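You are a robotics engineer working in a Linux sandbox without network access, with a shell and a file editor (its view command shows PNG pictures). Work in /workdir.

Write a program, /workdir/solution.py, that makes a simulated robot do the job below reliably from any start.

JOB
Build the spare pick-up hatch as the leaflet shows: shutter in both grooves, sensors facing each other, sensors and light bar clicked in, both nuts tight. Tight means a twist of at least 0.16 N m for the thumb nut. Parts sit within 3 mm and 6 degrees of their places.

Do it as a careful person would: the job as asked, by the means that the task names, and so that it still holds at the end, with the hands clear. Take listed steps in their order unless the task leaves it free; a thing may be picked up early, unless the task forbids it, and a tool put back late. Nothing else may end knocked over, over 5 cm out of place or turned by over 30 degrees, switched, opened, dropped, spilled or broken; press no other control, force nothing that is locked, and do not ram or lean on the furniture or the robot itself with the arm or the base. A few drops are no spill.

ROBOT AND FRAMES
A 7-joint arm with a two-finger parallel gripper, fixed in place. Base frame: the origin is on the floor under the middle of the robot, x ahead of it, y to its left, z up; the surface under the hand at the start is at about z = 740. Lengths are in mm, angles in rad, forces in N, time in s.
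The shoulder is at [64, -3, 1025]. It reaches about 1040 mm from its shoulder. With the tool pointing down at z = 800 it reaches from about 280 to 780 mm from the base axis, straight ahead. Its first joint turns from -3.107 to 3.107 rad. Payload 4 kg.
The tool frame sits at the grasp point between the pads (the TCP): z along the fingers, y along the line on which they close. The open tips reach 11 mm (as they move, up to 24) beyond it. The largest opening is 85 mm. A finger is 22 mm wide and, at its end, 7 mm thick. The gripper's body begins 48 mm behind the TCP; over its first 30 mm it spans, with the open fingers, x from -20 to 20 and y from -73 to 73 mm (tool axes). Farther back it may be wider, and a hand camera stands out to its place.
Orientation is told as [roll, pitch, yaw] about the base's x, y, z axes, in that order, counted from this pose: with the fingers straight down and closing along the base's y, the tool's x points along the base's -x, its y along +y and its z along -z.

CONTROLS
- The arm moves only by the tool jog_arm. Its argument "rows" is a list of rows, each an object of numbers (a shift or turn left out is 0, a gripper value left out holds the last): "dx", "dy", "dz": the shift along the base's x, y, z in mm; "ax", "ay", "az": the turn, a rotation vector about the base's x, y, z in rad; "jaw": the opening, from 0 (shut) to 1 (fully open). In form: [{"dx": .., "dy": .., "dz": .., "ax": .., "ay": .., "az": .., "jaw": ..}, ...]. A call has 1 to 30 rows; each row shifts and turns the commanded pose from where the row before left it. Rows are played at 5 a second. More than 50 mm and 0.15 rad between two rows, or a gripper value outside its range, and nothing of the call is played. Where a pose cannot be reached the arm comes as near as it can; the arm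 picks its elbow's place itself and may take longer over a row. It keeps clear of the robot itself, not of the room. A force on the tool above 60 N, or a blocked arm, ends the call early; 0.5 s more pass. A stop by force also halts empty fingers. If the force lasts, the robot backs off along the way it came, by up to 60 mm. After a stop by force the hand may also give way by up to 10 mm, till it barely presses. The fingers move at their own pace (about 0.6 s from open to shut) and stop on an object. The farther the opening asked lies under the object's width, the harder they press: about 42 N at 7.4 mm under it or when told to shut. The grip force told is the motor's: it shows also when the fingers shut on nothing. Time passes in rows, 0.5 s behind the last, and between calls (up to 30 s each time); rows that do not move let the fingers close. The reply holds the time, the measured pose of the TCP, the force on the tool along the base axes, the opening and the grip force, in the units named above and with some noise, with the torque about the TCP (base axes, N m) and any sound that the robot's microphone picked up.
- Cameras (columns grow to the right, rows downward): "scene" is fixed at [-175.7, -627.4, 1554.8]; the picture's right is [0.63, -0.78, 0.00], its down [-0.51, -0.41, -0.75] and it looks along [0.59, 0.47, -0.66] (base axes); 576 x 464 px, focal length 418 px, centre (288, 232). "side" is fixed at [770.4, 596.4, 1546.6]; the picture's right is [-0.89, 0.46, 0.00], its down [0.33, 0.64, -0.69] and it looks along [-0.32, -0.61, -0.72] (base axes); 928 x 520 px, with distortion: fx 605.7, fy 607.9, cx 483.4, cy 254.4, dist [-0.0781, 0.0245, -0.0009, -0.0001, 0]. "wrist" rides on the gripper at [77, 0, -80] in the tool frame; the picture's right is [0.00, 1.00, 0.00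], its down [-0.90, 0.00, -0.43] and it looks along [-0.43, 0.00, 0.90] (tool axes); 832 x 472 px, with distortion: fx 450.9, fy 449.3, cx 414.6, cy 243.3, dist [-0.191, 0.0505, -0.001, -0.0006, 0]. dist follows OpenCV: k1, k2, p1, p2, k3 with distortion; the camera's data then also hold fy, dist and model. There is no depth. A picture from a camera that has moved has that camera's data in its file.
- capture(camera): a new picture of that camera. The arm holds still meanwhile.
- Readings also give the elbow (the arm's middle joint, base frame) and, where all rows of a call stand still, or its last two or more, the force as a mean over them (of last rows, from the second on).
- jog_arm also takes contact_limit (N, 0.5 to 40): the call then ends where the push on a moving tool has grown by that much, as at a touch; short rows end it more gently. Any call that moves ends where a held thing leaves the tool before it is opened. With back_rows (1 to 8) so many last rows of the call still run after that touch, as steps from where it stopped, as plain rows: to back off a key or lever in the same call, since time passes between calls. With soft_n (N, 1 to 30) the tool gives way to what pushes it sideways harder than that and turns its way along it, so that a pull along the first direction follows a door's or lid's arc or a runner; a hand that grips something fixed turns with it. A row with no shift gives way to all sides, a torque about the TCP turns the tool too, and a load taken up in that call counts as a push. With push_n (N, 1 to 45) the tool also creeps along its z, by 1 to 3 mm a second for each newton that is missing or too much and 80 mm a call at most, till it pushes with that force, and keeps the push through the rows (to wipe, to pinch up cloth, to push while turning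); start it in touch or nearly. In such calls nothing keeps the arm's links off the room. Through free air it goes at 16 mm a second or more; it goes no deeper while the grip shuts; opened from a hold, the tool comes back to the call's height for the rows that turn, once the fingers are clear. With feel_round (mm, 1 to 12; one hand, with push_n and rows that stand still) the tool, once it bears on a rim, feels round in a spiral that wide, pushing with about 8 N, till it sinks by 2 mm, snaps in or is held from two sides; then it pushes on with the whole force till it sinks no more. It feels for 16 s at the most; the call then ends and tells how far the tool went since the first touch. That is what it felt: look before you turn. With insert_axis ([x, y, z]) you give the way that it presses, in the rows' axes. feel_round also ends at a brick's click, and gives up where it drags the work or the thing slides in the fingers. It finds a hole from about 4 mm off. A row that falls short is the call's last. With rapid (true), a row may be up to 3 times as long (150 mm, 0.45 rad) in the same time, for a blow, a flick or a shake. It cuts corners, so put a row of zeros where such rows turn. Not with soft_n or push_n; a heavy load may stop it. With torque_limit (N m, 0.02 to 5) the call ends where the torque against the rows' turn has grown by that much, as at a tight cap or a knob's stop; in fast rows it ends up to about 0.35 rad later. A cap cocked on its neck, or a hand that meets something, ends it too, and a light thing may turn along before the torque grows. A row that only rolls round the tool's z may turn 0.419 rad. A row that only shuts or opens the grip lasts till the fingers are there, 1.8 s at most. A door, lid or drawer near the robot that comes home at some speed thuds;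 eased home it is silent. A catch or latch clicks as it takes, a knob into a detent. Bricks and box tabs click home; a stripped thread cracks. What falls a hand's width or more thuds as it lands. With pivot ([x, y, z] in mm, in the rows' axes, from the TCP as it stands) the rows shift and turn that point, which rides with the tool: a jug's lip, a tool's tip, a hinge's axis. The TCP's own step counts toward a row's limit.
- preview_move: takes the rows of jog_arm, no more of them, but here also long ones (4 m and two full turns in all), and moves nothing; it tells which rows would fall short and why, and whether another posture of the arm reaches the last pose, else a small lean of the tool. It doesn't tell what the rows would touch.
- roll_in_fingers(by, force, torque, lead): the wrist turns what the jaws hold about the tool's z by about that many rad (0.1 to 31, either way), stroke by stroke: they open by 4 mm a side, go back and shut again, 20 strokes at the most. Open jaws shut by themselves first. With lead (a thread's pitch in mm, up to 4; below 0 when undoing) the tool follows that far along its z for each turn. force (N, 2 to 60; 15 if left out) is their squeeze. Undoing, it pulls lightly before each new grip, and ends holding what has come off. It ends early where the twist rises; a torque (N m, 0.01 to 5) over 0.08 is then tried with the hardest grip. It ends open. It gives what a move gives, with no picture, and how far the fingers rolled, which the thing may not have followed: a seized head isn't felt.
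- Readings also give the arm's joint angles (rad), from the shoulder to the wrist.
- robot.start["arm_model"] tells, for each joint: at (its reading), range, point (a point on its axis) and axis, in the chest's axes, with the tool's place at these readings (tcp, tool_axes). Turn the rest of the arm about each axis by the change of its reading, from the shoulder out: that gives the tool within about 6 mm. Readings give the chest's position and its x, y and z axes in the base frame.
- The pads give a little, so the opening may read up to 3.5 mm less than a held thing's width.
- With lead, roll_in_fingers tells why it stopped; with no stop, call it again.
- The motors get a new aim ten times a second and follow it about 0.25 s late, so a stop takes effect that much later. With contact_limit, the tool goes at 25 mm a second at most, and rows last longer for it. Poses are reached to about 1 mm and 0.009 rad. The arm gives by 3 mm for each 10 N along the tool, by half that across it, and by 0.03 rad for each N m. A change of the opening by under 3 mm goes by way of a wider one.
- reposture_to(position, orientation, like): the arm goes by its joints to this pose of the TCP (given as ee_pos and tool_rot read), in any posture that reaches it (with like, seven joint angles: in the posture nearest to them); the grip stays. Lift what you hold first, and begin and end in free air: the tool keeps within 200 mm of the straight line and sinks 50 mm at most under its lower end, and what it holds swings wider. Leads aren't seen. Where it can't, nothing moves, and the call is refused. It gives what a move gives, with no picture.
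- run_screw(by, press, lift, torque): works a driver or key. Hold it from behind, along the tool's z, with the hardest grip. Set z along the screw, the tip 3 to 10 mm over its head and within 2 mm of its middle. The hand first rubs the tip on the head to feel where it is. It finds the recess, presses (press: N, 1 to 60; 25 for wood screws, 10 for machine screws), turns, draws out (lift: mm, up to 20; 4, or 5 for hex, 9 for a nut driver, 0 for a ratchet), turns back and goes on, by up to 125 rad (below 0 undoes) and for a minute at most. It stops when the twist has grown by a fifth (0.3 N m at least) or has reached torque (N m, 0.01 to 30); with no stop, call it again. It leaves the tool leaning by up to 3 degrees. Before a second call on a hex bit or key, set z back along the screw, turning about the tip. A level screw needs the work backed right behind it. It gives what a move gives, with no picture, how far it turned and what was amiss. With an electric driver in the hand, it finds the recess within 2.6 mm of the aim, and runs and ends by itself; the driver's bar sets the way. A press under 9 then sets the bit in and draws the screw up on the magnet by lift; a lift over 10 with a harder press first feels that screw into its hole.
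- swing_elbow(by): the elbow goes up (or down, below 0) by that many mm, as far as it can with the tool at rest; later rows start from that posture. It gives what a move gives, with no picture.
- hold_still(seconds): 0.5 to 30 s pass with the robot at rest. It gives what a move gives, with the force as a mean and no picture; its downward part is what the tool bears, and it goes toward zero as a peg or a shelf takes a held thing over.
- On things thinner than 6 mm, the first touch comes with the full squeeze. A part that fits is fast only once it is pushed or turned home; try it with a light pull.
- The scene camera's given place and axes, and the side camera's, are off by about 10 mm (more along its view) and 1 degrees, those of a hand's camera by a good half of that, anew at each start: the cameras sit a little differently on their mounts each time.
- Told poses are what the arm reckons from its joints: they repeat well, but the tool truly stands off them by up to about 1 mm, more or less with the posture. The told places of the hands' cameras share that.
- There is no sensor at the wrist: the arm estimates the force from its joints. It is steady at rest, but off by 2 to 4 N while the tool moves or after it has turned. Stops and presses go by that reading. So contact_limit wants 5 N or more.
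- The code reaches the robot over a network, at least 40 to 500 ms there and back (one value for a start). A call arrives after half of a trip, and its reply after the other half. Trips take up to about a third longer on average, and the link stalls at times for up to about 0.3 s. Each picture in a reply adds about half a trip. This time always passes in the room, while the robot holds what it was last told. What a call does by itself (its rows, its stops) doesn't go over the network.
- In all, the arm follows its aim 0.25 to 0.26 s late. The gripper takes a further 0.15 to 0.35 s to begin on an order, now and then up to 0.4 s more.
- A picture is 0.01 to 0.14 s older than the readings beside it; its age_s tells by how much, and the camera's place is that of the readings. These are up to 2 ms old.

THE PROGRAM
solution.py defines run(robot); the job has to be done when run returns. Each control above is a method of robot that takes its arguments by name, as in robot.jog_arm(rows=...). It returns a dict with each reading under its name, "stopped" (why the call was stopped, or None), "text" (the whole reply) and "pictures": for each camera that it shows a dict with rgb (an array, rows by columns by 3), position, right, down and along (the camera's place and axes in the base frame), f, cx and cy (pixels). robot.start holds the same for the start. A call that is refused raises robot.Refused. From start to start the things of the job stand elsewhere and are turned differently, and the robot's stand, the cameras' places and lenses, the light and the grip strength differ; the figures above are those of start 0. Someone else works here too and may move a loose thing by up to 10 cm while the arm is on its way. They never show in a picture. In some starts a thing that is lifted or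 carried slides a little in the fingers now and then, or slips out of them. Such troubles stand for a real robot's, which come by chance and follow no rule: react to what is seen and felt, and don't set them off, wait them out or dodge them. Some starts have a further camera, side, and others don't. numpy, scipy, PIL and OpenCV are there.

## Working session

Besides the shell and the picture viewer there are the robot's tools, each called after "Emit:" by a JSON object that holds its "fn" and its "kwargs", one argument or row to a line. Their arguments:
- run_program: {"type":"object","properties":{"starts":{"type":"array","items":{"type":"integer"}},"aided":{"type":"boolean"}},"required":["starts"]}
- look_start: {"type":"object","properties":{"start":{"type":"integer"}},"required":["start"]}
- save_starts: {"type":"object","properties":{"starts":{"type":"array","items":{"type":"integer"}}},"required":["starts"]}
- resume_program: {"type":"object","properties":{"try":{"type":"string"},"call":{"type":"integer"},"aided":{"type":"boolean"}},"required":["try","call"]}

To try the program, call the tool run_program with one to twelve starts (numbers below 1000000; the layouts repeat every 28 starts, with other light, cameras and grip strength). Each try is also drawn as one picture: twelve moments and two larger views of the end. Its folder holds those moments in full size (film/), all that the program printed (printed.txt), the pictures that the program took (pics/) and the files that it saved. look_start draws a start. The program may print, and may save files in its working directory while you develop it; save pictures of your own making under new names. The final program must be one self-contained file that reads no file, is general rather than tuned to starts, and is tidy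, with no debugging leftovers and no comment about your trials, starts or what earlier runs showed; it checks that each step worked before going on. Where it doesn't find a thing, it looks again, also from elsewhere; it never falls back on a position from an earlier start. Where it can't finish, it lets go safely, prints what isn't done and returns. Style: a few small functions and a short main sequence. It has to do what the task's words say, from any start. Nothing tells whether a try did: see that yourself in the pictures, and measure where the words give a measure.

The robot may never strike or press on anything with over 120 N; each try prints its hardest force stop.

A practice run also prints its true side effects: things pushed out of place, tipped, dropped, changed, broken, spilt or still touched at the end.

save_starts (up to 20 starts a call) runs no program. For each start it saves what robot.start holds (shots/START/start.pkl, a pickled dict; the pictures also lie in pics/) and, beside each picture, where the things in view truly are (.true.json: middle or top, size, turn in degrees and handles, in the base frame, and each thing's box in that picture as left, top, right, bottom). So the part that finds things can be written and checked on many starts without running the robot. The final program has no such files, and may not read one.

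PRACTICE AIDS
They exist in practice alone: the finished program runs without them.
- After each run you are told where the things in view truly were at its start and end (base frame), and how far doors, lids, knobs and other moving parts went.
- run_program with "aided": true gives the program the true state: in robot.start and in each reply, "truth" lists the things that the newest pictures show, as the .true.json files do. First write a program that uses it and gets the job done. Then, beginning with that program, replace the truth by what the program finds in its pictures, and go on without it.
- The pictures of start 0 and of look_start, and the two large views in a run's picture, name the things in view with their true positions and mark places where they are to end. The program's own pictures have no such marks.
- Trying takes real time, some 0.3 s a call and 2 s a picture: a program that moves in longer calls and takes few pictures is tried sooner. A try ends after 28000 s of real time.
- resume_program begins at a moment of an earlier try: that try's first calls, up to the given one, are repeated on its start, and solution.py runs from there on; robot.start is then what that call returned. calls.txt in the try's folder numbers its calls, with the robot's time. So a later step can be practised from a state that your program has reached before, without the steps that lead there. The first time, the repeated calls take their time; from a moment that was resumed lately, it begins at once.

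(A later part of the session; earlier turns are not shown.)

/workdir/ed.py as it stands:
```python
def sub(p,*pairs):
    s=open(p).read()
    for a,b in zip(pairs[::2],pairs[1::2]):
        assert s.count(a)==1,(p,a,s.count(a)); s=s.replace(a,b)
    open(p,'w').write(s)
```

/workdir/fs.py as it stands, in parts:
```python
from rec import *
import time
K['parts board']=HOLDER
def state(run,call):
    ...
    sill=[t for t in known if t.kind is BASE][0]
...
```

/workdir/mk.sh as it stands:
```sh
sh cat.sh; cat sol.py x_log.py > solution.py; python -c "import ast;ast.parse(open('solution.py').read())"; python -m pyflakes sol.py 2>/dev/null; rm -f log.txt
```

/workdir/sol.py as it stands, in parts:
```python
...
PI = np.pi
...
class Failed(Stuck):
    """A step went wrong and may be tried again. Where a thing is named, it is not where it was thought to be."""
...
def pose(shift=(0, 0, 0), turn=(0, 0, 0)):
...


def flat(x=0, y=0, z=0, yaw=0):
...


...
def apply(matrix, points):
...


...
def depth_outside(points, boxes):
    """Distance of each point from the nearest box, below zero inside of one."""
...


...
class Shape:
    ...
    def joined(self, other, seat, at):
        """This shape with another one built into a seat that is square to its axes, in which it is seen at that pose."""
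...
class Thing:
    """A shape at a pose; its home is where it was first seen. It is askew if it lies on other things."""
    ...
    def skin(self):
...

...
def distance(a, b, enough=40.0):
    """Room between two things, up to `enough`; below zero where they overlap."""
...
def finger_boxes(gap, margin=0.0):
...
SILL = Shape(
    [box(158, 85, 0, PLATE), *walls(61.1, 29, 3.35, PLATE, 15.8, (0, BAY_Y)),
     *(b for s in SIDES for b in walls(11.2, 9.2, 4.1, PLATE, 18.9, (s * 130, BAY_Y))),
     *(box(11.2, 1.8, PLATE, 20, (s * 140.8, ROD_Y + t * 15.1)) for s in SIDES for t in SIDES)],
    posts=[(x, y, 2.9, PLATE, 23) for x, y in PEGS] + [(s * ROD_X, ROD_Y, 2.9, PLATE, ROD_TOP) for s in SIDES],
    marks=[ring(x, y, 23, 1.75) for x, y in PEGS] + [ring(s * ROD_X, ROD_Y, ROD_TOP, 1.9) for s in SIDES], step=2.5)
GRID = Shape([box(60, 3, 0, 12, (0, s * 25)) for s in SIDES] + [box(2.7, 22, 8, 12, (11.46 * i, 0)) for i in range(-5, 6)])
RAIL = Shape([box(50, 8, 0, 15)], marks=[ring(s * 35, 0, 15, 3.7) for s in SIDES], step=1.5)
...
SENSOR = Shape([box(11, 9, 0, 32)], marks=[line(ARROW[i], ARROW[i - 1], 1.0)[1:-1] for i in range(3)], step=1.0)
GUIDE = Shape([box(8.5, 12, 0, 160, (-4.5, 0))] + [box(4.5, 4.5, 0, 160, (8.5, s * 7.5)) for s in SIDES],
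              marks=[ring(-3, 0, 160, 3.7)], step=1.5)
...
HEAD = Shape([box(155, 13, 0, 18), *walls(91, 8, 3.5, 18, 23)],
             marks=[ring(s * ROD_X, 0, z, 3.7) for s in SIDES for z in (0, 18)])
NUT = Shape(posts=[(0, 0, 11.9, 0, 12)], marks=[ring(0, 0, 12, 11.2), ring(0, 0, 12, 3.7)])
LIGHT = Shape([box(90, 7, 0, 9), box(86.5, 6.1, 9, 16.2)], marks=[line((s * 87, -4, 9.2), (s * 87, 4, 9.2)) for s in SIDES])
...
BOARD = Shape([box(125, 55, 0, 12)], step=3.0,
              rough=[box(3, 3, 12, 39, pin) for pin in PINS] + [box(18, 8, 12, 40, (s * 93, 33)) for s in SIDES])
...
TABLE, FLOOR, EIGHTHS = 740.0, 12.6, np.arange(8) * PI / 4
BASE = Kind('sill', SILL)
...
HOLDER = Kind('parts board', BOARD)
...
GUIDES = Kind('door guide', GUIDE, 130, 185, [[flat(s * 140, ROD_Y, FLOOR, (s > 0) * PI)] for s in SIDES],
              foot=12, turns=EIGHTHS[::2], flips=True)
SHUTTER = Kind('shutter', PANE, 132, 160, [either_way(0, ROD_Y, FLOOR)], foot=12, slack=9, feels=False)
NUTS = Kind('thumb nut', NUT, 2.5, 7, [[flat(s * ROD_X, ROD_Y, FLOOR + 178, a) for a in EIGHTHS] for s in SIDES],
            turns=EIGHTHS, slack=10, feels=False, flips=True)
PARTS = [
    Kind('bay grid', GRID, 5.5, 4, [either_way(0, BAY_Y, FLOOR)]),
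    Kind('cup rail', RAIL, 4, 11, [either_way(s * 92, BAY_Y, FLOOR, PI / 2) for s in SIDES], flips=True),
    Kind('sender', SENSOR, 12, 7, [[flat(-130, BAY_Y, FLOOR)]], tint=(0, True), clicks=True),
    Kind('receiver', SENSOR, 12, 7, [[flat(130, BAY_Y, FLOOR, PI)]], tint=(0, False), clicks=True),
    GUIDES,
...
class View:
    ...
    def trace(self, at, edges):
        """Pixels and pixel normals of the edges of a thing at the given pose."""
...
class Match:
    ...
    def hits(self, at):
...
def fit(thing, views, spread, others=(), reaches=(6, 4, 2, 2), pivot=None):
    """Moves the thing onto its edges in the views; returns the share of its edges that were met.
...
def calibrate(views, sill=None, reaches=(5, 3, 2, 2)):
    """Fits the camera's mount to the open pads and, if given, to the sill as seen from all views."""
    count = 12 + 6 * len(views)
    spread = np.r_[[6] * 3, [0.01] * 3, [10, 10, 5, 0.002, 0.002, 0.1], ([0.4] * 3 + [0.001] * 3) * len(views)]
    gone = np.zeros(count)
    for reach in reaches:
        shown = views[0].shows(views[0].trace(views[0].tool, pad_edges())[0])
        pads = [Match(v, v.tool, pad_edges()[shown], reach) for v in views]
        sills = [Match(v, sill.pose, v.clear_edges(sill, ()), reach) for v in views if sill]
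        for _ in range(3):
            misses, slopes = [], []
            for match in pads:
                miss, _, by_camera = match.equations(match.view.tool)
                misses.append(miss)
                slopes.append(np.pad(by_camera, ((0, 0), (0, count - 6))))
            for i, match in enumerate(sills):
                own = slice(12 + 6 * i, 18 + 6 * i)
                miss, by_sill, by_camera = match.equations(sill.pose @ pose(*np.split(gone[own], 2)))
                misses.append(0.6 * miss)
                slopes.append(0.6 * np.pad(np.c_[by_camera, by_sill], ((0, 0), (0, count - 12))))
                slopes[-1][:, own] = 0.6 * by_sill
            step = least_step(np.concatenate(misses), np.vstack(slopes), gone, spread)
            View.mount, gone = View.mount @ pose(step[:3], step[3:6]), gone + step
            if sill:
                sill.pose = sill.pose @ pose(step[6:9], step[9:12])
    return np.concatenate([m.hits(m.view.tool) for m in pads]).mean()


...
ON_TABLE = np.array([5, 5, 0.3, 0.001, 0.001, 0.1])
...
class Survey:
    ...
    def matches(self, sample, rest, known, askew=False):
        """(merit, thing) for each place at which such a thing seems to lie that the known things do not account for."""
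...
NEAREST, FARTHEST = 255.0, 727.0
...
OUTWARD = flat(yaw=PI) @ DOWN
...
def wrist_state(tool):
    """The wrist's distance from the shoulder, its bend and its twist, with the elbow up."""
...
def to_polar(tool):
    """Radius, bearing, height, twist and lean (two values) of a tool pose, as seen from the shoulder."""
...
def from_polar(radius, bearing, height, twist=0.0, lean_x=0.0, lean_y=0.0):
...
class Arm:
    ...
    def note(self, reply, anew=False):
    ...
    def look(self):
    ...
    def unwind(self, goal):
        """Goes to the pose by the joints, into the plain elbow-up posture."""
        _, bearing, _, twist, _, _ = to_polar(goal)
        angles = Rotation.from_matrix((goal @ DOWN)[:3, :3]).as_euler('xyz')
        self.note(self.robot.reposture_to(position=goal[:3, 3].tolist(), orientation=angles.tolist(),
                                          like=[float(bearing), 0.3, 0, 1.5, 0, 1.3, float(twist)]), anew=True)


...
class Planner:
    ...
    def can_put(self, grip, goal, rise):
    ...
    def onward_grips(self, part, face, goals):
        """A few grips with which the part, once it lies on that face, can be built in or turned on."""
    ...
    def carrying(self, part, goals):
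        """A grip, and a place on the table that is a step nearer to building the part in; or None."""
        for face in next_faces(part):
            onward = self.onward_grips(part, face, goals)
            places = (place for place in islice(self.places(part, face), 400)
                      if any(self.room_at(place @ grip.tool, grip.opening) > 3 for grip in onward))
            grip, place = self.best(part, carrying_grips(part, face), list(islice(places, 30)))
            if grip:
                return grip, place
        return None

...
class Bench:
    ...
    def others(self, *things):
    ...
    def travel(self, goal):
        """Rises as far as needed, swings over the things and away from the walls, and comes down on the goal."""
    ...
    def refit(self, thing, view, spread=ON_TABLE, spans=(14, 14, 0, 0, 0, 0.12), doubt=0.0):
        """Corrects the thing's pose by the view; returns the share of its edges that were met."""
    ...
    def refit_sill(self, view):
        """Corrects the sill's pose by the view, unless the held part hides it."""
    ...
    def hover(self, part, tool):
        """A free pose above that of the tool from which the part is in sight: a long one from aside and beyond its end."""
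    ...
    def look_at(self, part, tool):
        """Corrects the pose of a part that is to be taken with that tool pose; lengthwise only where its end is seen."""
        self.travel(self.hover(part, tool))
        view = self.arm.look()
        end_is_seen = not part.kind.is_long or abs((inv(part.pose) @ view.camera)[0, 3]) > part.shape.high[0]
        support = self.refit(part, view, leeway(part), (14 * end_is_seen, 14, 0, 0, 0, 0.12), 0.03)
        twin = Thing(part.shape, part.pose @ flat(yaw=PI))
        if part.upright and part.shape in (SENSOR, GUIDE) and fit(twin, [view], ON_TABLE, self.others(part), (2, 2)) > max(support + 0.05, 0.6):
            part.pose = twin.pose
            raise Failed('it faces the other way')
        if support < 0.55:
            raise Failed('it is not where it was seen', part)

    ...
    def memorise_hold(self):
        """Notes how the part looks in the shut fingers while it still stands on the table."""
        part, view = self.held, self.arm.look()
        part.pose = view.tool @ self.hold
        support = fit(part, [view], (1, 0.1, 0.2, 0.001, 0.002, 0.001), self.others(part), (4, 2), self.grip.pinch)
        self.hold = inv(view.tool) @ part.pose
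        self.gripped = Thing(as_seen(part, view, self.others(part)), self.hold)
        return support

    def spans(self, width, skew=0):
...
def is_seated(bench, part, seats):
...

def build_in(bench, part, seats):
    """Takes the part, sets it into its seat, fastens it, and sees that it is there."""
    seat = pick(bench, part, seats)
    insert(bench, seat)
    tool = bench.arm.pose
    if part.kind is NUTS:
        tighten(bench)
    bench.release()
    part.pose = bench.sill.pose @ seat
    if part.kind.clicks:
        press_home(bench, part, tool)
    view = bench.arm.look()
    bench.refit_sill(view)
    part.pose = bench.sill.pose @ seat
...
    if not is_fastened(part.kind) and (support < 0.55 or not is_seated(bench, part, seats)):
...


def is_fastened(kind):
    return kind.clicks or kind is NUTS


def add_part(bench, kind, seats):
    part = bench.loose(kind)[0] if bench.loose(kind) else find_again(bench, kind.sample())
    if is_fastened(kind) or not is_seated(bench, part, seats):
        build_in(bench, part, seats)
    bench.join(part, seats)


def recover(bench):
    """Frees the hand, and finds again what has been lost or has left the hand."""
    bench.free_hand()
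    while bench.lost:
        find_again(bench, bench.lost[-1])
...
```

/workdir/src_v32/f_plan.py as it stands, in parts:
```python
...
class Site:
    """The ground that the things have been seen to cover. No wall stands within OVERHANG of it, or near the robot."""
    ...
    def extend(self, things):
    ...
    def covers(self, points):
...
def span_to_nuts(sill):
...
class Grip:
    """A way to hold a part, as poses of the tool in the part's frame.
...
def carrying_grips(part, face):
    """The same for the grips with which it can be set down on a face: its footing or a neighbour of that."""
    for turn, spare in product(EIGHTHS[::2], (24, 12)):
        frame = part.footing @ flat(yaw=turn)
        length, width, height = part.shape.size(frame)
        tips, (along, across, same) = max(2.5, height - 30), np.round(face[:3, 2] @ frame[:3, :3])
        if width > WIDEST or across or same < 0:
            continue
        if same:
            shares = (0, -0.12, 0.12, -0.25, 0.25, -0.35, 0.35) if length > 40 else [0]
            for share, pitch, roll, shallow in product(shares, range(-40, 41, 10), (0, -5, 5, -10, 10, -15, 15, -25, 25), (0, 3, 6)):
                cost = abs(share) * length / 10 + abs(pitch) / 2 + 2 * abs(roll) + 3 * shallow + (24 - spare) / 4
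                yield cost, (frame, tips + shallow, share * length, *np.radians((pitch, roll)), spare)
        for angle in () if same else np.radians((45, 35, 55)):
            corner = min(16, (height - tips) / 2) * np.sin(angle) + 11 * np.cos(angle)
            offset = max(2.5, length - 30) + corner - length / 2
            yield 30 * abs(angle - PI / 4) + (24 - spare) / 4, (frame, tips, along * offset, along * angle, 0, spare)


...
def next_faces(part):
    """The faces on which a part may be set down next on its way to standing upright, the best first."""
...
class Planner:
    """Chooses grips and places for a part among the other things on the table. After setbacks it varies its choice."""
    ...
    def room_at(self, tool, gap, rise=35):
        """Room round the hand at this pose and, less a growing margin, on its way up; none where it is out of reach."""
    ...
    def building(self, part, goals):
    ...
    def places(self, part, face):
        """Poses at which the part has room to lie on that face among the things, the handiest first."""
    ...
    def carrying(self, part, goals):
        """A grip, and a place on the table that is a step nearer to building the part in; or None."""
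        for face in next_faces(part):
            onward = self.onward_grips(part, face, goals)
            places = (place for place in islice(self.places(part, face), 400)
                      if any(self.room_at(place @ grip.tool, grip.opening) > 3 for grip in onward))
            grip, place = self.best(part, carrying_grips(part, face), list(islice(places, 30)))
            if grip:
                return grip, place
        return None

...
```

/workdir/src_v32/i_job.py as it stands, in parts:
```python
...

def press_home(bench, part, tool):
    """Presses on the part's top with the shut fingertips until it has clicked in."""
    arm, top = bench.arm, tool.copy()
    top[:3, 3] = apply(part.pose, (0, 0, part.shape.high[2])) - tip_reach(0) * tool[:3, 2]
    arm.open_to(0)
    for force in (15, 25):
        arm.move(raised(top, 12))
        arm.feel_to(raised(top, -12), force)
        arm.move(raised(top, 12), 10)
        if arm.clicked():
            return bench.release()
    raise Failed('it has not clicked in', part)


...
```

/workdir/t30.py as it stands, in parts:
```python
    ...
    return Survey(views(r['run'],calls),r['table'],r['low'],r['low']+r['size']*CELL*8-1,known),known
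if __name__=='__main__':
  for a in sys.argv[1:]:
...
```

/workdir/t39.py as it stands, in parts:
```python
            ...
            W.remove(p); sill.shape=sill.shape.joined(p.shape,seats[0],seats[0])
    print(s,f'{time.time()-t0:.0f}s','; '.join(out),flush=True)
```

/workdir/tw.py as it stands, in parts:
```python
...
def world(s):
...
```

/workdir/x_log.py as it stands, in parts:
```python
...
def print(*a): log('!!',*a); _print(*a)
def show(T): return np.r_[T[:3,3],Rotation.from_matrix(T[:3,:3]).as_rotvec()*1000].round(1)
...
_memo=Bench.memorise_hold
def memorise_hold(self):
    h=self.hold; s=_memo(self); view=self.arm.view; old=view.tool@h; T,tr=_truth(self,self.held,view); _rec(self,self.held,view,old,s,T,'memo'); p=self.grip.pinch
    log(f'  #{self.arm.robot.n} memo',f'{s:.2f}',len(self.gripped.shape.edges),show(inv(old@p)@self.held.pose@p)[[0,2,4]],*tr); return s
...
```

View /workdir/v/a.png

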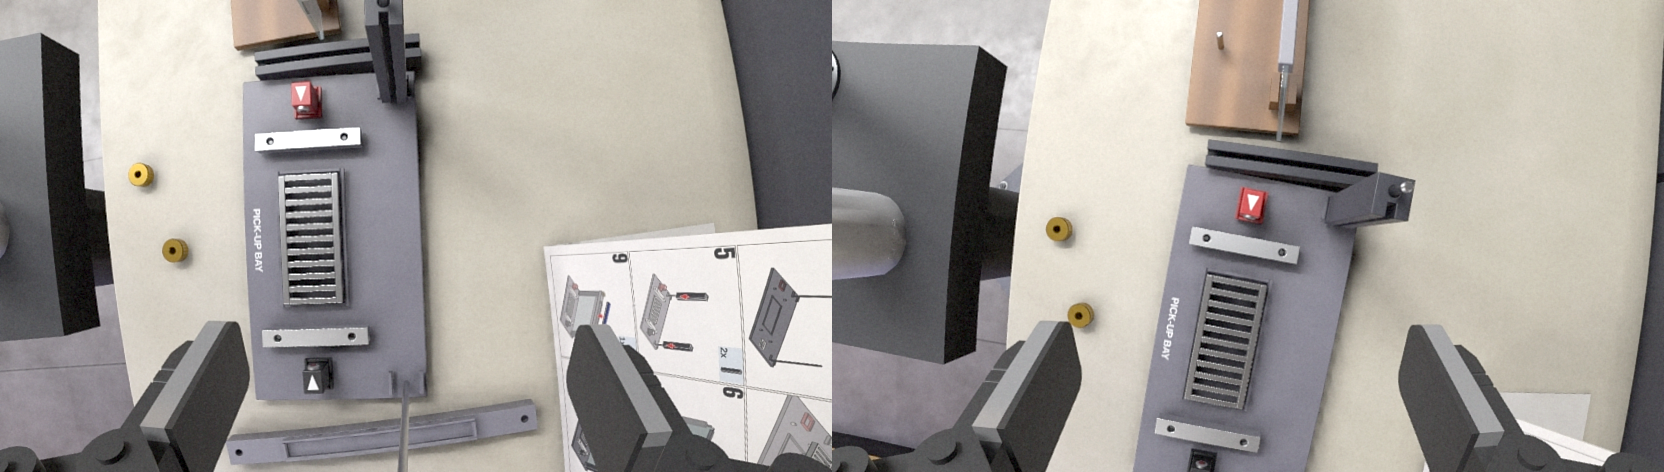

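```bash
cd /workdir; cat > t42.py <<'E'
from fs import *
import time
r,known,sill=state('032_start37',193)
print([(t.kind.name,t.pose[:3,3].round()) for t in known])
g=[t for t in known if t.kind is GUIDES][0]; g.pose=pose((425.8,118.3,753.1),(2.2092,-.027,2.2091))
sill.shape=sill.shape.joined(GUIDE,GUIDES.seats[0][0],GUIDES.seats[0][0]) if len(r['seated'])<6 else sill.shape
site=Site(); site.extend(known)
P=Planner([t for t in known if t is not g],740,site); goals=[sill.pose@GUIDES.seats[1][0]]
t0=time.time(); pl=P.carrying(g,goals); print(pl and (pl[0].approach.round(2),show(pl[1])),time.time()-t0)
for face in next_faces(g):
    L=[(P.room_at(g.pose@gr.approach,gr.opening),c,a[1:]) for c,a in carrying_grips(g,face) for gr in [Grip(g.shape,*a)]]
    L.sort(key=lambda x:-x[0]); print(len(L),[(round(a,1),round(c,1),np.round(b,2)) for a,c,b in L[:4]],time.time()-t0)
E
timeout 500 python t42.py; sed -i 's/(0, 3, 6)):/(0, 3, 6, 12)[:4 if height > 22 else 3]):/' src/f_plan.py; sh mk.sh; timeout 500 python t42.py
```

```text
[('sill', array([479., -57., 740.])), ('leaflet', array([ 780., -300.,  740.])), ('head bar', array([ 500., -258.,  740.])), ('parts board', array([452., 272., 740.])), ('shutter', array([488., 273., 751.])), ('light bar', array([ 418., -322.,  740.])), ('thumb nut', array([317., -51., 740.])), ('thumb nut', array([286.,  32., 740.])), ('door guide', array([426., 118., 753.]))]
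None 25.53300929069519
12 [(0, np.float64(0.0), array([ 2.5 , 66.09,  0.79,  0.  , 24.  ])), (0, np.float64(5.2), array([ 2.5 , 65.75,  0.61,  0.  , 24.  ])), (0, np.float64(5.2), array([ 2.5 , 65.93,  0.96,  0.  , 24.  ])), (0, np.float64(3.0), array([ 2.5 , 66.09,  0.79,  0.  , 12.  ]))] 25.53615689277649
6804 [(0, np.float64(20.0), array([ 2.5,  0. , -0.7,  0. , 24. ])), (0, np.float64(29.0), array([ 5.5,  0. , -0.7,  0. , 24. ])), (0, np.float64(38.0), array([ 8.5,  0. , -0.7,  0. , 24. ])), (0, np.float64(30.0), array([ 2.5 ,  0.  , -0.7 , -0.09, 24.  ]))] 44.15989875793457
[('sill', array([479., -57., 740.])), ('leaflet', array([ 780., -300.,  740.])), ('head bar', array([ 500., -258.,  740.])), ('parts board', array([452., 272., 740.])), ('shutter', array([488., 273., 751.])), ('light bar', array([ 418., -322.,  740.])), ('thumb nut', array([317., -51., 740.])), ('thumb nut', array([286.,  32., 740.])), ('door guide', array([426., 118., 753.]))]
(array([[-0.34,  0.  , -0.94, 28.08],
       [-0.  , -1.  ,  0.  , -0.  ],
       [-0.94,  0.  ,  0.34, 17.66],
       [ 0.  ,  0.  ,  0.  ,  1.  ]]), array([  340. ,    70. ,   753. , -1209.2, -1209.2, -1209.2])) 19.185662984848022
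12 [(0, np.float64(0.0), array([ 2.5 , 66.09,  0.79,  0.  , 24.  ])), (0, np.float64(5.2), array([ 2.5 , 65.75,  0.61,  0.  , 24.  ])), (0, np.float64(5.2), array([ 2.5 , 65.93,  0.96,  0.  , 24.  ])), (0, np.float64(3.0), array([ 2.5 , 66.09,  0.79,  0.  , 12.  ]))] 19.18867540359497
9072 [(np.float64(4.6), np.float64(69.6), array([14.5 , 56.  ,  0.52,  0.09, 12.  ])), (np.float64(4.5), np.float64(79.6), array([14.5 , 56.  ,  0.52,  0.17, 12.  ])), (np.float64(4.5), np.float64(74.6), array([14.5 , 56.  ,  0.35,  0.17, 12.  ])), (np.float64(4.3), np.float64(64.6), array([14.5 , 56.  ,  0.35,  0.09, 12.  ]))] 44.985480546951294
```

```bash
cd /workdir; python - <<'E'
from ed import sub
sub('src/f_plan.py','''            for share, pitch, roll, shallow in product(shares, range(-40, 41, 10), (0, -5, 5, -10, 10, -15, 15, -25, 25), (0, 3, 6, 12)[:4 if height > 22 else 3]):
''','''            rolls, shallows = (0, -5, 5, -10, 10, -15, 15, -25, 25), (0, 3, 6, 12) if height > 22 else (0, 3, 6)
            for share, pitch, roll, shallow in product(shares, range(-40, 41, 10), rolls, shallows):
''')
sub('src/i_job.py','''        press_home(bench, part, tool)
    view = bench.arm.look()
''','''        press_home(bench, part, tool)
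    elif part.kind.is_long:
        bench.travel(bench.hover(part, tool))
    view = bench.arm.look()
''')
E
sh mk.sh; cat > t43.py <<'E'
from tw import *
import time,sys,pickle
rng=np.random.default_rng(int(sys.argv[1])); T0=time.time(); LOG=open(f'mc{sys.argv[1]}.pkl','ab')
def solve(W,p,goals,site,sill,trace):
    P=lambda *q:Planner([t for t in W if t not in q],740,site)
    for _ in range(7):
        if P(p).building(p,goals)[0]: return True
        r=P(p).carrying(p,goals)
        if r: p.pose=r[1]; p.askew=False; trace.append('c'+str(int(np.argmax([f is p.footing for f in p.shape.faces])))); continue
        for o in sorted([t for t in W if t is not p],key=lambda o:distance(p,o)):
            if distance(p,o)<25 and o.kind and o.kind.seats and o.kind is not SHUTTER:
                r=P(o).carrying(o,[sill.pose@x for x in o.kind.seats[-1]])
                if r: o.pose=r[1]; trace.append('n'); break
        else: return False
    return False
def case(s,idx):
    W=world(s); sill=[t for t in W if t.shape is SILL][0]; sill.kind=BASE
    [t for t in W if t.shape is BOARD][0].kind=HOLDER
    site=Site(); site.extend(W)
    if span_to_nuts(sill.pose)>FARTHEST: return None
    for k,seats in steps[:idx]:
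        W.remove([t for t in W if t.kind is k][0]); sill.shape=sill.shape.joined(k.shape,seats[0],seats[0])
    k,seats=steps[idx]; p=[t for t in W if t.kind is k][0]
    return W,sill,site,p,[sill.pose@x for x in seats]
steps=[(k,s) for k in PARTS for s in k.seats]
if __name__=='__main__':
  while time.time()-T0<float(sys.argv[2]):
    s=int(rng.integers(28)); idx=int(rng.integers(12)); c=case(s,idx)
    if not c or c[3].kind is SHUTTER: continue
    W,sill,site,p,goals=c; k=p.kind
    a,b=(to_polar(flat(*m[:2,3])@OUTWARD)[:2] for m in (p.pose,goals[0])); O=[t for t in W if t is not p]
    faces={GRID:[0,0,0,5],RAIL:[0,1],SENSOR:[0,1,2,3,4],GUIDE:[1,2,3],HEAD:[0,0,0,1,5],NUT:[0],LIGHT:[0,0,1,5]}[k.shape]
    f=p.shape.faces[rng.choice(faces)]; u=np.clip(rng.uniform(-.2,1.2),0,1); q=from_polar(*(a+u*(b-a)),0)[:2,3]
    for _ in range(300):
        p.pose=flat(*(q+rng.normal(0,45,2)),740,rng.uniform(0,7))@inv(f)
        if all(distance(p,o,3)>.3 for o in O) and site.covers(p.skin.mean(0)[None]).all(): break
    else: continue
    at=p.pose.copy(); t0=time.time(); tr=[]; fi=int(np.argmax([x is f for x in p.shape.faces])); near=min(O,key=lambda o:distance(p,o)); gap=distance(p,near)
    ok=solve(W,p,goals,site,sill,tr)
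    print('OK ' if ok else 'BAD',s,idx,k.name,'face',fi,at[:2,3].round(),'near',getattr(near,'name',''),round(gap),tr,f'{time.time()-t0:.0f}s',flush=True)
    pickle.dump((ok,s,idx,at),LOG); LOG.flush()
E
(timeout 570 python t43.py 1 480 > o1.txt 2>&1 &  timeout 570 python t43.py 2 480 > o2.txt 2>&1; wait); cat o1.txt o2.txt | cut -c1-3 | sort | uniq -c; grep -h -v ^OK o1.txt o2.txt | sort -k3n | cut -c1-150; cat o1.txt o2.txt | grep ^OK | awk '{print $4,$5,$6,$7}' | sed 's/\[.*//' | sort | uniq -c
```

```text
     14 BAD
    296 OK 
BAD 1 1 cup rail face 1 [230. 348.] near hatch sill 3 ['c3', 'c3', 'c3', 'c3', 'c3', 'c3', 'c3'] 15s
BAD 3 1 cup rail face 1 [294. 170.] near hatch sill 20 ['c2', 'c2', 'c2', 'c2', 'c2', 'c2', 'c2'] 16s
BAD 3 1 cup rail face 1 [728. 233.] near hatch leaflet 6 ['c3', 'c3', 'c3', 'c3', 'c3', 'c3', 'c3'] 14s
BAD 5 1 cup rail face 1 [417. 262.] near hatch sill 15 ['c2', 'c2', 'c2', 'c2', 'c2', 'c2', 'c2'] 12s
BAD 16 2 cup rail face 1 [ 703. -376.] near receiver 40 ['c1', 'c2', 'c2', 'c2', 'c2', 'c2', 'c2'] 10s
BAD 3 2 cup rail face 1 [675. 103.] near light bar 7 ['c3', 'c3', 'c3', 'c3', 'c3', 'c3', 'c3'] 12s
BAD 6 2 cup rail face 1 [721.  64.] near receiver 40 ['c3', 'c3', 'c3', 'c3', 'c3', 'c3', 'c3'] 13s
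BAD 11 3 sender face 2 [364.  97.] near hatch sill 31 ['c2', 'c2', 'c2', 'c2', 'c2', 'c2', 'c2'] 26s
BAD 9 3 sender face 2 [357. 234.] near board? 33 ['c2', 'c2', 'c2', 'c2', 'c2', 'c2', 'c2'] 34s
BAD 21 4 receiver face 2 [349. 196.] near door guide 40 ['c2', 'c2', 'c2', 'c2', 'c2', 'c2', 'c2'] 18s
BAD 15 8 head bar face 0 [ 323. -209.] near hatch sill 5 ['n'] 72s
BAD 22 9 thumb nut face 0 [622. 393.] near hatch sill 8 [] 5s
BAD 8 10 thumb nut face 0 [451. 445.] near hatch sill 2 [] 7s
BAD 4 11 light bar face 1 [580. 222.] near hatch sill 27 ['c3', 'c3', 'c3', 'c3', 'c3', 'c3', 'c3'] 3s
     15 bay grid face 0
      4 bay grid face 5
     31 cup rail face 0
     21 cup rail face 1
     17 door guide face 1
     17 door guide face 2
     22 door guide face 3
     19 head bar face 0
      3 head bar face 1
      3 head bar face 5
     10 light bar face 0
      6 light bar face 1
      7 light bar face 5
      5 receiver face 0 
      3 receiver face 1 
      5 receiver face 2 
      6 receiver face 3 
      6 receiver face 4 
      5 sender face 0 
     10 sender face 1 
      7 sender face 2 
      6 sender face 3 
      2 sender face 4 
     66 thumb nut face 0
```

```bash
cd /workdir; python - <<'E'
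from ed import sub
sub('src/f_plan.py','''            places = (place for place in islice(self.places(part, face), 400)
''','''            places = (place for place in islice(self.places(part, face), 1200)
''','''list(islice(places, 30)))''','''list(islice(places, 30 if face is part.footing else 200)))''',
'''    for turn, spare in product(EIGHTHS[::2], (24, 12)):
''','''    is_round = part.kind is NUTS and part.upright
    for turn, spare in product(np.arange(0, 6.2, PI / (8 if is_round else 2)), (24, 12)):
''')
E
sh mk.sh; cat > t44.py <<'E'
import sys; n=sys.argv[1]; sys.argv[1]='99'
from t43 import *
f=open(f'mc{n}.pkl','rb')
while True:
    try: ok,s,idx,at=pickle.load(f)
    except EOFError: break
    if ok: continue
    W,sill,site,p,goals=case(s,idx); p.pose=at; tr=[]; t0=time.time()
    print('OK ' if solve(W,p,goals,site,sill,tr) else 'BAD',s,idx,p.kind.name,at[:2,3].round(),tr,f'{time.time()-t0:.0f}s',flush=True)
E
(timeout 570 python t44.py 1 > o1.txt 2>&1 &  timeout 570 python t44.py 2 > o2.txt 2>&1; wait); cat o1.txt o2.txt
```

```text
OK  6 2 cup rail [721.  64.] ['c3', 'c0'] 14s
OK  1 1 cup rail [230. 348.] ['c3', 'c0'] 15s
OK  8 10 thumb nut [451. 445.] ['c0'] 3s
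OK  21 4 receiver [349. 196.] ['c2', 'c0'] 14s
OK  3 2 cup rail [675. 103.] ['c3', 'c0'] 11s
OK  3 1 cup rail [294. 170.] ['c2', 'c0'] 10s
BAD 15 8 head bar [ 323. -209.] ['n'] 69s
OK  22 9 thumb nut [622. 393.] ['c0'] 16s
OK  4 11 light bar [580. 222.] ['c3', 'c0'] 4s
OK  11 3 sender [364.  97.] ['c2', 'c0'] 17s
OK  16 2 cup rail [ 703. -376.] ['c1', 'c2', 'c0'] 12s
OK  5 1 cup rail [417. 262.] ['c2', 'c0'] 8s
OK  9 3 sender [357. 234.] ['c2', 'c0'] 20s
OK  3 1 cup rail [728. 233.] ['c3', 'c0'] 13s
```

```bash
cd /workdir; cat cat.sh; python - <<'E'
import ast,re,collections
s=open('sol.py').read(); t=ast.parse(s)
names=[n.name for n in ast.walk(t) if isinstance(n,(ast.FunctionDef,ast.ClassDef))]+[x.id for n in t.body if isinstance(n,ast.Assign) for x in ast.walk(n) if isinstance(x,ast.Name) and isinstance(x.ctx,ast.Store)]+[a.asname or a.name for n in t.body if isinstance(n,(ast.Import,ast.ImportFrom)) for a in n.names]
print('unused',[n for n in set(names) if len(re.findall(r'\b'+n+r'\b',s))<2])
for f in ast.walk(t):
    if isinstance(f,ast.FunctionDef):
        L={x.id for x in ast.walk(f) if isinstance(x,ast.Name) and isinstance(x.ctx,ast.Load)}
        u={x.id for x in ast.walk(f) if isinstance(x,ast.Name) and isinstance(x.ctx,ast.Store)}|{a.arg for a in f.args.args}
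        if u-L-{'_','self'}: print(f.name,u-L)
        if f.end_lineno-f.lineno>22: print('long',f.name,f.end_lineno-f.lineno)
print(len(s.splitlines()))
for i,l in enumerate(s.splitlines(),1):
    if len(l)>125: print(i,len(l),l.strip()[:170])
E
grep -n '#' sol.py | head -20; grep -n 'open(\|truth\|print' sol.py
```

```text
cat src/[a-y]_*.py > sol.py
unused ['run']
long calibrate 25
long survey 23
1655
402 131 for frame, boxes in [(self.tool, finger_boxes(self.gap, 0.7))] + [(o.pose, o.shape.boxes[o.shape.clear:]) for o in others]:
704 134 matches = [match for face, height, askew in rests for match in self.matches(sample, flat(z=height) @ inv(face), known, askew)]
724 141 if norm(middle[0, :2]) < 220 or any(depth_outside(apply(inv(other.pose), middle), other.shape.boxes)[0] < 6 - depth for other in others):
918 134 text = self.note(self.robot.roll_in_fingers(by=angle, force=20, torque=torque, lead=float(np.sign(angle))), anew=True)['text']
1067 126 total = cost + 24 / at_take - 2 + max(abs(wrist_state(tool)[2]) for tool in (take, goal @ grip.tool)) ** 2 / 4
1093 130 return list(islice((grip for grip in grips if any(self.can_put(grip, goal, part.kind.entry + 12) for goal in goals)), 32))
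1101 128 grip, place = self.best(part, carrying_grips(part, face), list(islice(places, 30 if face is part.footing else 200)))
1118 131 before, after = (Planner(self.others + list(things), self.table, self.site) for things in ((base, *riders), moved))
1215 144 if part.upright and part.shape in (SENSOR, GUIDE) and fit(twin, [view], ON_TABLE, self.others(part), (2, 2)) > max(support + 0.05, 0.6):
1603 131 support = bench.refit(part, view, (0.7, 0.7, 0.3, 0.003, 0.003, 0.01), (0 if part.kind.is_long else 3, 3, 0, 0, 0, 0.02), 0.05)
35:# ---------------------------------------------------------------- geometry
227:# ---------------------------------------------------------------- parts and hand
340:# ---------------------------------------------------------------- pictures
606:# ---------------------------------------------------------------- search
768:# ---------------------------------------------------------------- arm
932:# ---------------------------------------------------------------- planning
1125:# ---------------------------------------------------------------- handling
1333:# ---------------------------------------------------------------- finding the things
1461:# ---------------------------------------------------------------- the job
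1636:            print(f'{name}: {trouble}')
1651:        print('The hatch is built.')
1653:        print(f'Stopped: {trouble}. Not built in: ' + ', '.join(kind.name for kind, _ in steps))
```

```bash
cd /workdir; python - <<'E'
from ed import sub
sub('src/c_vision.py','''        for frame, boxes in [(self.tool, finger_boxes(self.gap, 0.7))] + [(o.pose, o.shape.boxes[o.shape.clear:]) for o in others]:
''','''        screens = [(other.pose, other.shape.boxes[other.shape.clear:]) for other in others]
        for frame, boxes in [(self.tool, finger_boxes(self.gap, 0.7)), *screens]:
''','''    return np.concatenate([m.hits(m.view.tool) for m in pads]).mean()
''','')
sub('src/d_search.py','''        matches = [match for face, height, askew in rests for match in self.matches(sample, flat(z=height) @ inv(face), known, askew)]
''','''        matches = [match for face, height, askew in rests
                   for match in self.matches(sample, flat(z=height) @ inv(face), known, askew)]
''','''    if norm(middle[0, :2]) < 220 or any(depth_outside(apply(inv(other.pose), middle), other.shape.boxes)[0] < 6 - depth for other in others):
''','''    is_buried = any(depth_outside(apply(inv(other.pose), middle), other.shape.boxes)[0] < 6 - depth for other in others)
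    if is_buried or norm(middle[0, :2]) < 220:
''')
sub('src/e_arm.py','''        text = self.note(self.robot.roll_in_fingers(by=angle, force=20, torque=torque, lead=float(np.sign(angle))), anew=True)['text']
''','''        reply = self.robot.roll_in_fingers(by=angle, force=20, torque=torque, lead=float(np.sign(angle)))
        text = self.note(reply, anew=True)['text']
''','''        """Goes to the pose by the joints, into the plain elbow-up posture."""''','''        """Goes to the pose by the joints, into the plain elbow-up posture, if the robot finds a way."""''',
'''        self.note(self.robot.reposture_to(position=goal[:3, 3].tolist(), orientation=angles.tolist(),
                                          like=[float(bearing), 0.3, 0, 1.5, 0, 1.3, float(twist)]), anew=True)
''','''        with suppress(self.robot.Refused):
            self.note(self.robot.reposture_to(position=goal[:3, 3].tolist(), orientation=angles.tolist(),
                                              like=[float(bearing), 0.3, 0, 1.5, 0, 1.3, float(twist)]), anew=True)
''')
sub('src/f_plan.py','''                total = cost + 24 / at_take - 2 + max(abs(wrist_state(tool)[2]) for tool in (take, goal @ grip.tool)) ** 2 / 4
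''','''                twist = max(abs(wrist_state(tool)[2]) for tool in (take, goal @ grip.tool))
                total = cost + 24 / at_take - 2 + twist ** 2 / 4
''','''        return list(islice((grip for grip in grips if any(self.can_put(grip, goal, part.kind.entry + 12) for goal in goals)), 32))
''','''        fitting = (grip for grip in grips if any(self.can_put(grip, goal, part.kind.entry + 12) for goal in goals))
        return list(islice(fitting, 32))
''','''            onward = self.onward_grips(part, face, goals)
''','''            onward, count = self.onward_grips(part, face, goals), 30 if face is part.footing else 200
''','islice(places, 30 if face is part.footing else 200)','islice(places, count)',
'''                before, after = (Planner(self.others + list(things), self.table, self.site) for things in ((base, *riders), moved))
''','''                before = Planner([*self.others, base, *riders], self.table, self.site)
                after = Planner(self.others + moved, self.table, self.site)
''')
sub('src/g_bench.py','''        twin = Thing(part.shape, part.pose @ flat(yaw=PI))
        if part.upright and part.shape in (SENSOR, GUIDE) and fit(twin, [view], ON_TABLE, self.others(part), (2, 2)) > max(support + 0.05, 0.6):
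''','''        twin, has_front = Thing(part.shape, part.pose @ flat(yaw=PI)), part.upright and part.shape in (SENSOR, GUIDE)
        if has_front and fit(twin, [view], ON_TABLE, self.others(part), (2, 2)) > max(support + 0.05, 0.6):
''','''        support = fit(part, [view], (1, 0.1''','''        fit(part, [view], (1, 0.1''','''self.others(part)), self.hold)
        return support
''','''self.others(part)), self.hold)
''')
sub('src/i_job.py','''    view = bench.arm.look()
    bench.refit_sill(view)
    part.pose = bench.sill.pose @ seat
    support = bench.refit(part, view, (0.7, 0.7, 0.3, 0.003, 0.003, 0.01), (0 if part.kind.is_long else 3, 3, 0, 0, 0, 0.02), 0.05)
    if not is_fastened(part.kind) and (support < 0.55 or not is_seated(bench, part, seats)):
        raise Failed('it does not sit in its place', part)


def is_fastened(kind):
    return kind.clicks or kind is NUTS
''','''    check_seat(bench, part, seat)
''','''def build_in(''','''def is_fastened(kind):
    return kind.clicks or kind is NUTS


def check_seat(bench, part, seat):
    """Measures the part in its seat. One that neither a click nor a tight thread vouches for must be seen there."""
    view = bench.arm.look()
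    bench.refit_sill(view)
    part.pose, spans = bench.sill.pose @ seat, (0 if part.kind.is_long else 3, 3, 0, 0, 0, 0.02)
    support = bench.refit(part, view, (0.7, 0.7, 0.3, 0.003, 0.003, 0.01), spans, 0.05)
    if not is_fastened(part.kind) and (support < 0.55 or not is_seated(bench, part, [seat])):
        raise Failed('it does not sit in its place', part)


def build_in(''')
sub('x_log.py',"s=_memo(self); view","_memo(self); s=0; view")
E
sh mk.sh; sed -n '/^def build_in/,$p' sol.py; python -c "import sol"; timeout 300 python t8.py 032_start137 032_start54
```

```text
def build_in(bench, part, seats):
    """Takes the part, sets it into its seat, fastens it, and sees that it is there."""
    seat = pick(bench, part, seats)
    insert(bench, seat)
    tool = bench.arm.pose
    if part.kind is NUTS:
        tighten(bench)
    bench.release()
    part.pose = bench.sill.pose @ seat
    if part.kind.clicks:
        press_home(bench, part, tool)
    elif part.kind.is_long:
        bench.travel(bench.hover(part, tool))
    check_seat(bench, part, seat)


def add_part(bench, kind, seats):
    part = bench.loose(kind)[0] if bench.loose(kind) else find_again(bench, kind.sample())
    if is_fastened(kind) or not is_seated(bench, part, seats):
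        build_in(bench, part, seats)
    bench.join(part, seats)


def recover(bench):
    """Frees the hand, and finds again what has been lost or has left the hand."""
    bench.free_hand()
    while bench.lost:
        find_again(bench, bench.lost[-1])
        bench.lost.pop()


def persist(bench, name, step, *arguments):
    """Does a step, and begins it again where something goes wrong."""
    for setbacks in range(8):
        bench.setbacks = setbacks
        try:
            if setbacks:
                recover(bench)
            return step(bench, *arguments)
        except Failed as trouble:
            print(f'{name}: {trouble}')
            for thing in (bench.held, trouble.thing):
                bench.lost += [thing] if thing and thing not in bench.lost else []
    raise Stuck(f'the {name} could not be put in its place')


def run(robot):
    bench = Bench(robot)
    steps = [(kind, seats) for kind in PARTS for seats in kind.seats]
    try:
        survey(bench)
        persist(bench, 'sill', draw_near, span_to_nuts, bench.sill)
        while steps:
            persist(bench, steps[0][0].name, add_part, *steps[0])
            steps.pop(0)
        print('The hatch is built.')
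    except (Stuck, robot.Refused) as trouble:
        print(f'Stopped: {trouble}. Not built in: ' + ', '.join(kind.name for kind, _ in steps))
    with suppress(Failed, robot.Refused):
        bench.free_hand()
032_start137 74s 740.0 sill:1.2 leaflet:999.0 bar:2.0 guide:0.4 guide:0.7 board:3.2 shutter:0.5 grid:3.1 bar:1.8 rail:2.3 rail:1.9 sender:0.6 receiver:1.0 nut:0.5 nut:2.0
032_start54 81s 739.9 sill:2.5 leaflet:161.2 bar:3.0 guide:2.7 guide:2.7 board:3.2 shutter:1.5 grid:3.1 bar:3.1 rail:3.4 rail:3.0 sender:2.8 receiver:2.0 nut:3.1 nut:2.1
```

```bash
cd /workdir; python - <<'E'
from ed import sub
sub('src/i_job.py','''    view = bench.arm.look()
    bench.refit_sill(view)
    part.pose, spans''','''    view = bench.arm.look()
    with suppress(Failed):
        bench.refit_sill(view)
    part.pose, spans''')
E
sh mk.sh; cp sol.py solution.py; rm -rf src_v33; cp -r src src_v33; python -c "import solution"; md5sum solution.py
```

```text
0cd10e0f88fa6acfac06f6e618a203f5  solution.py
```

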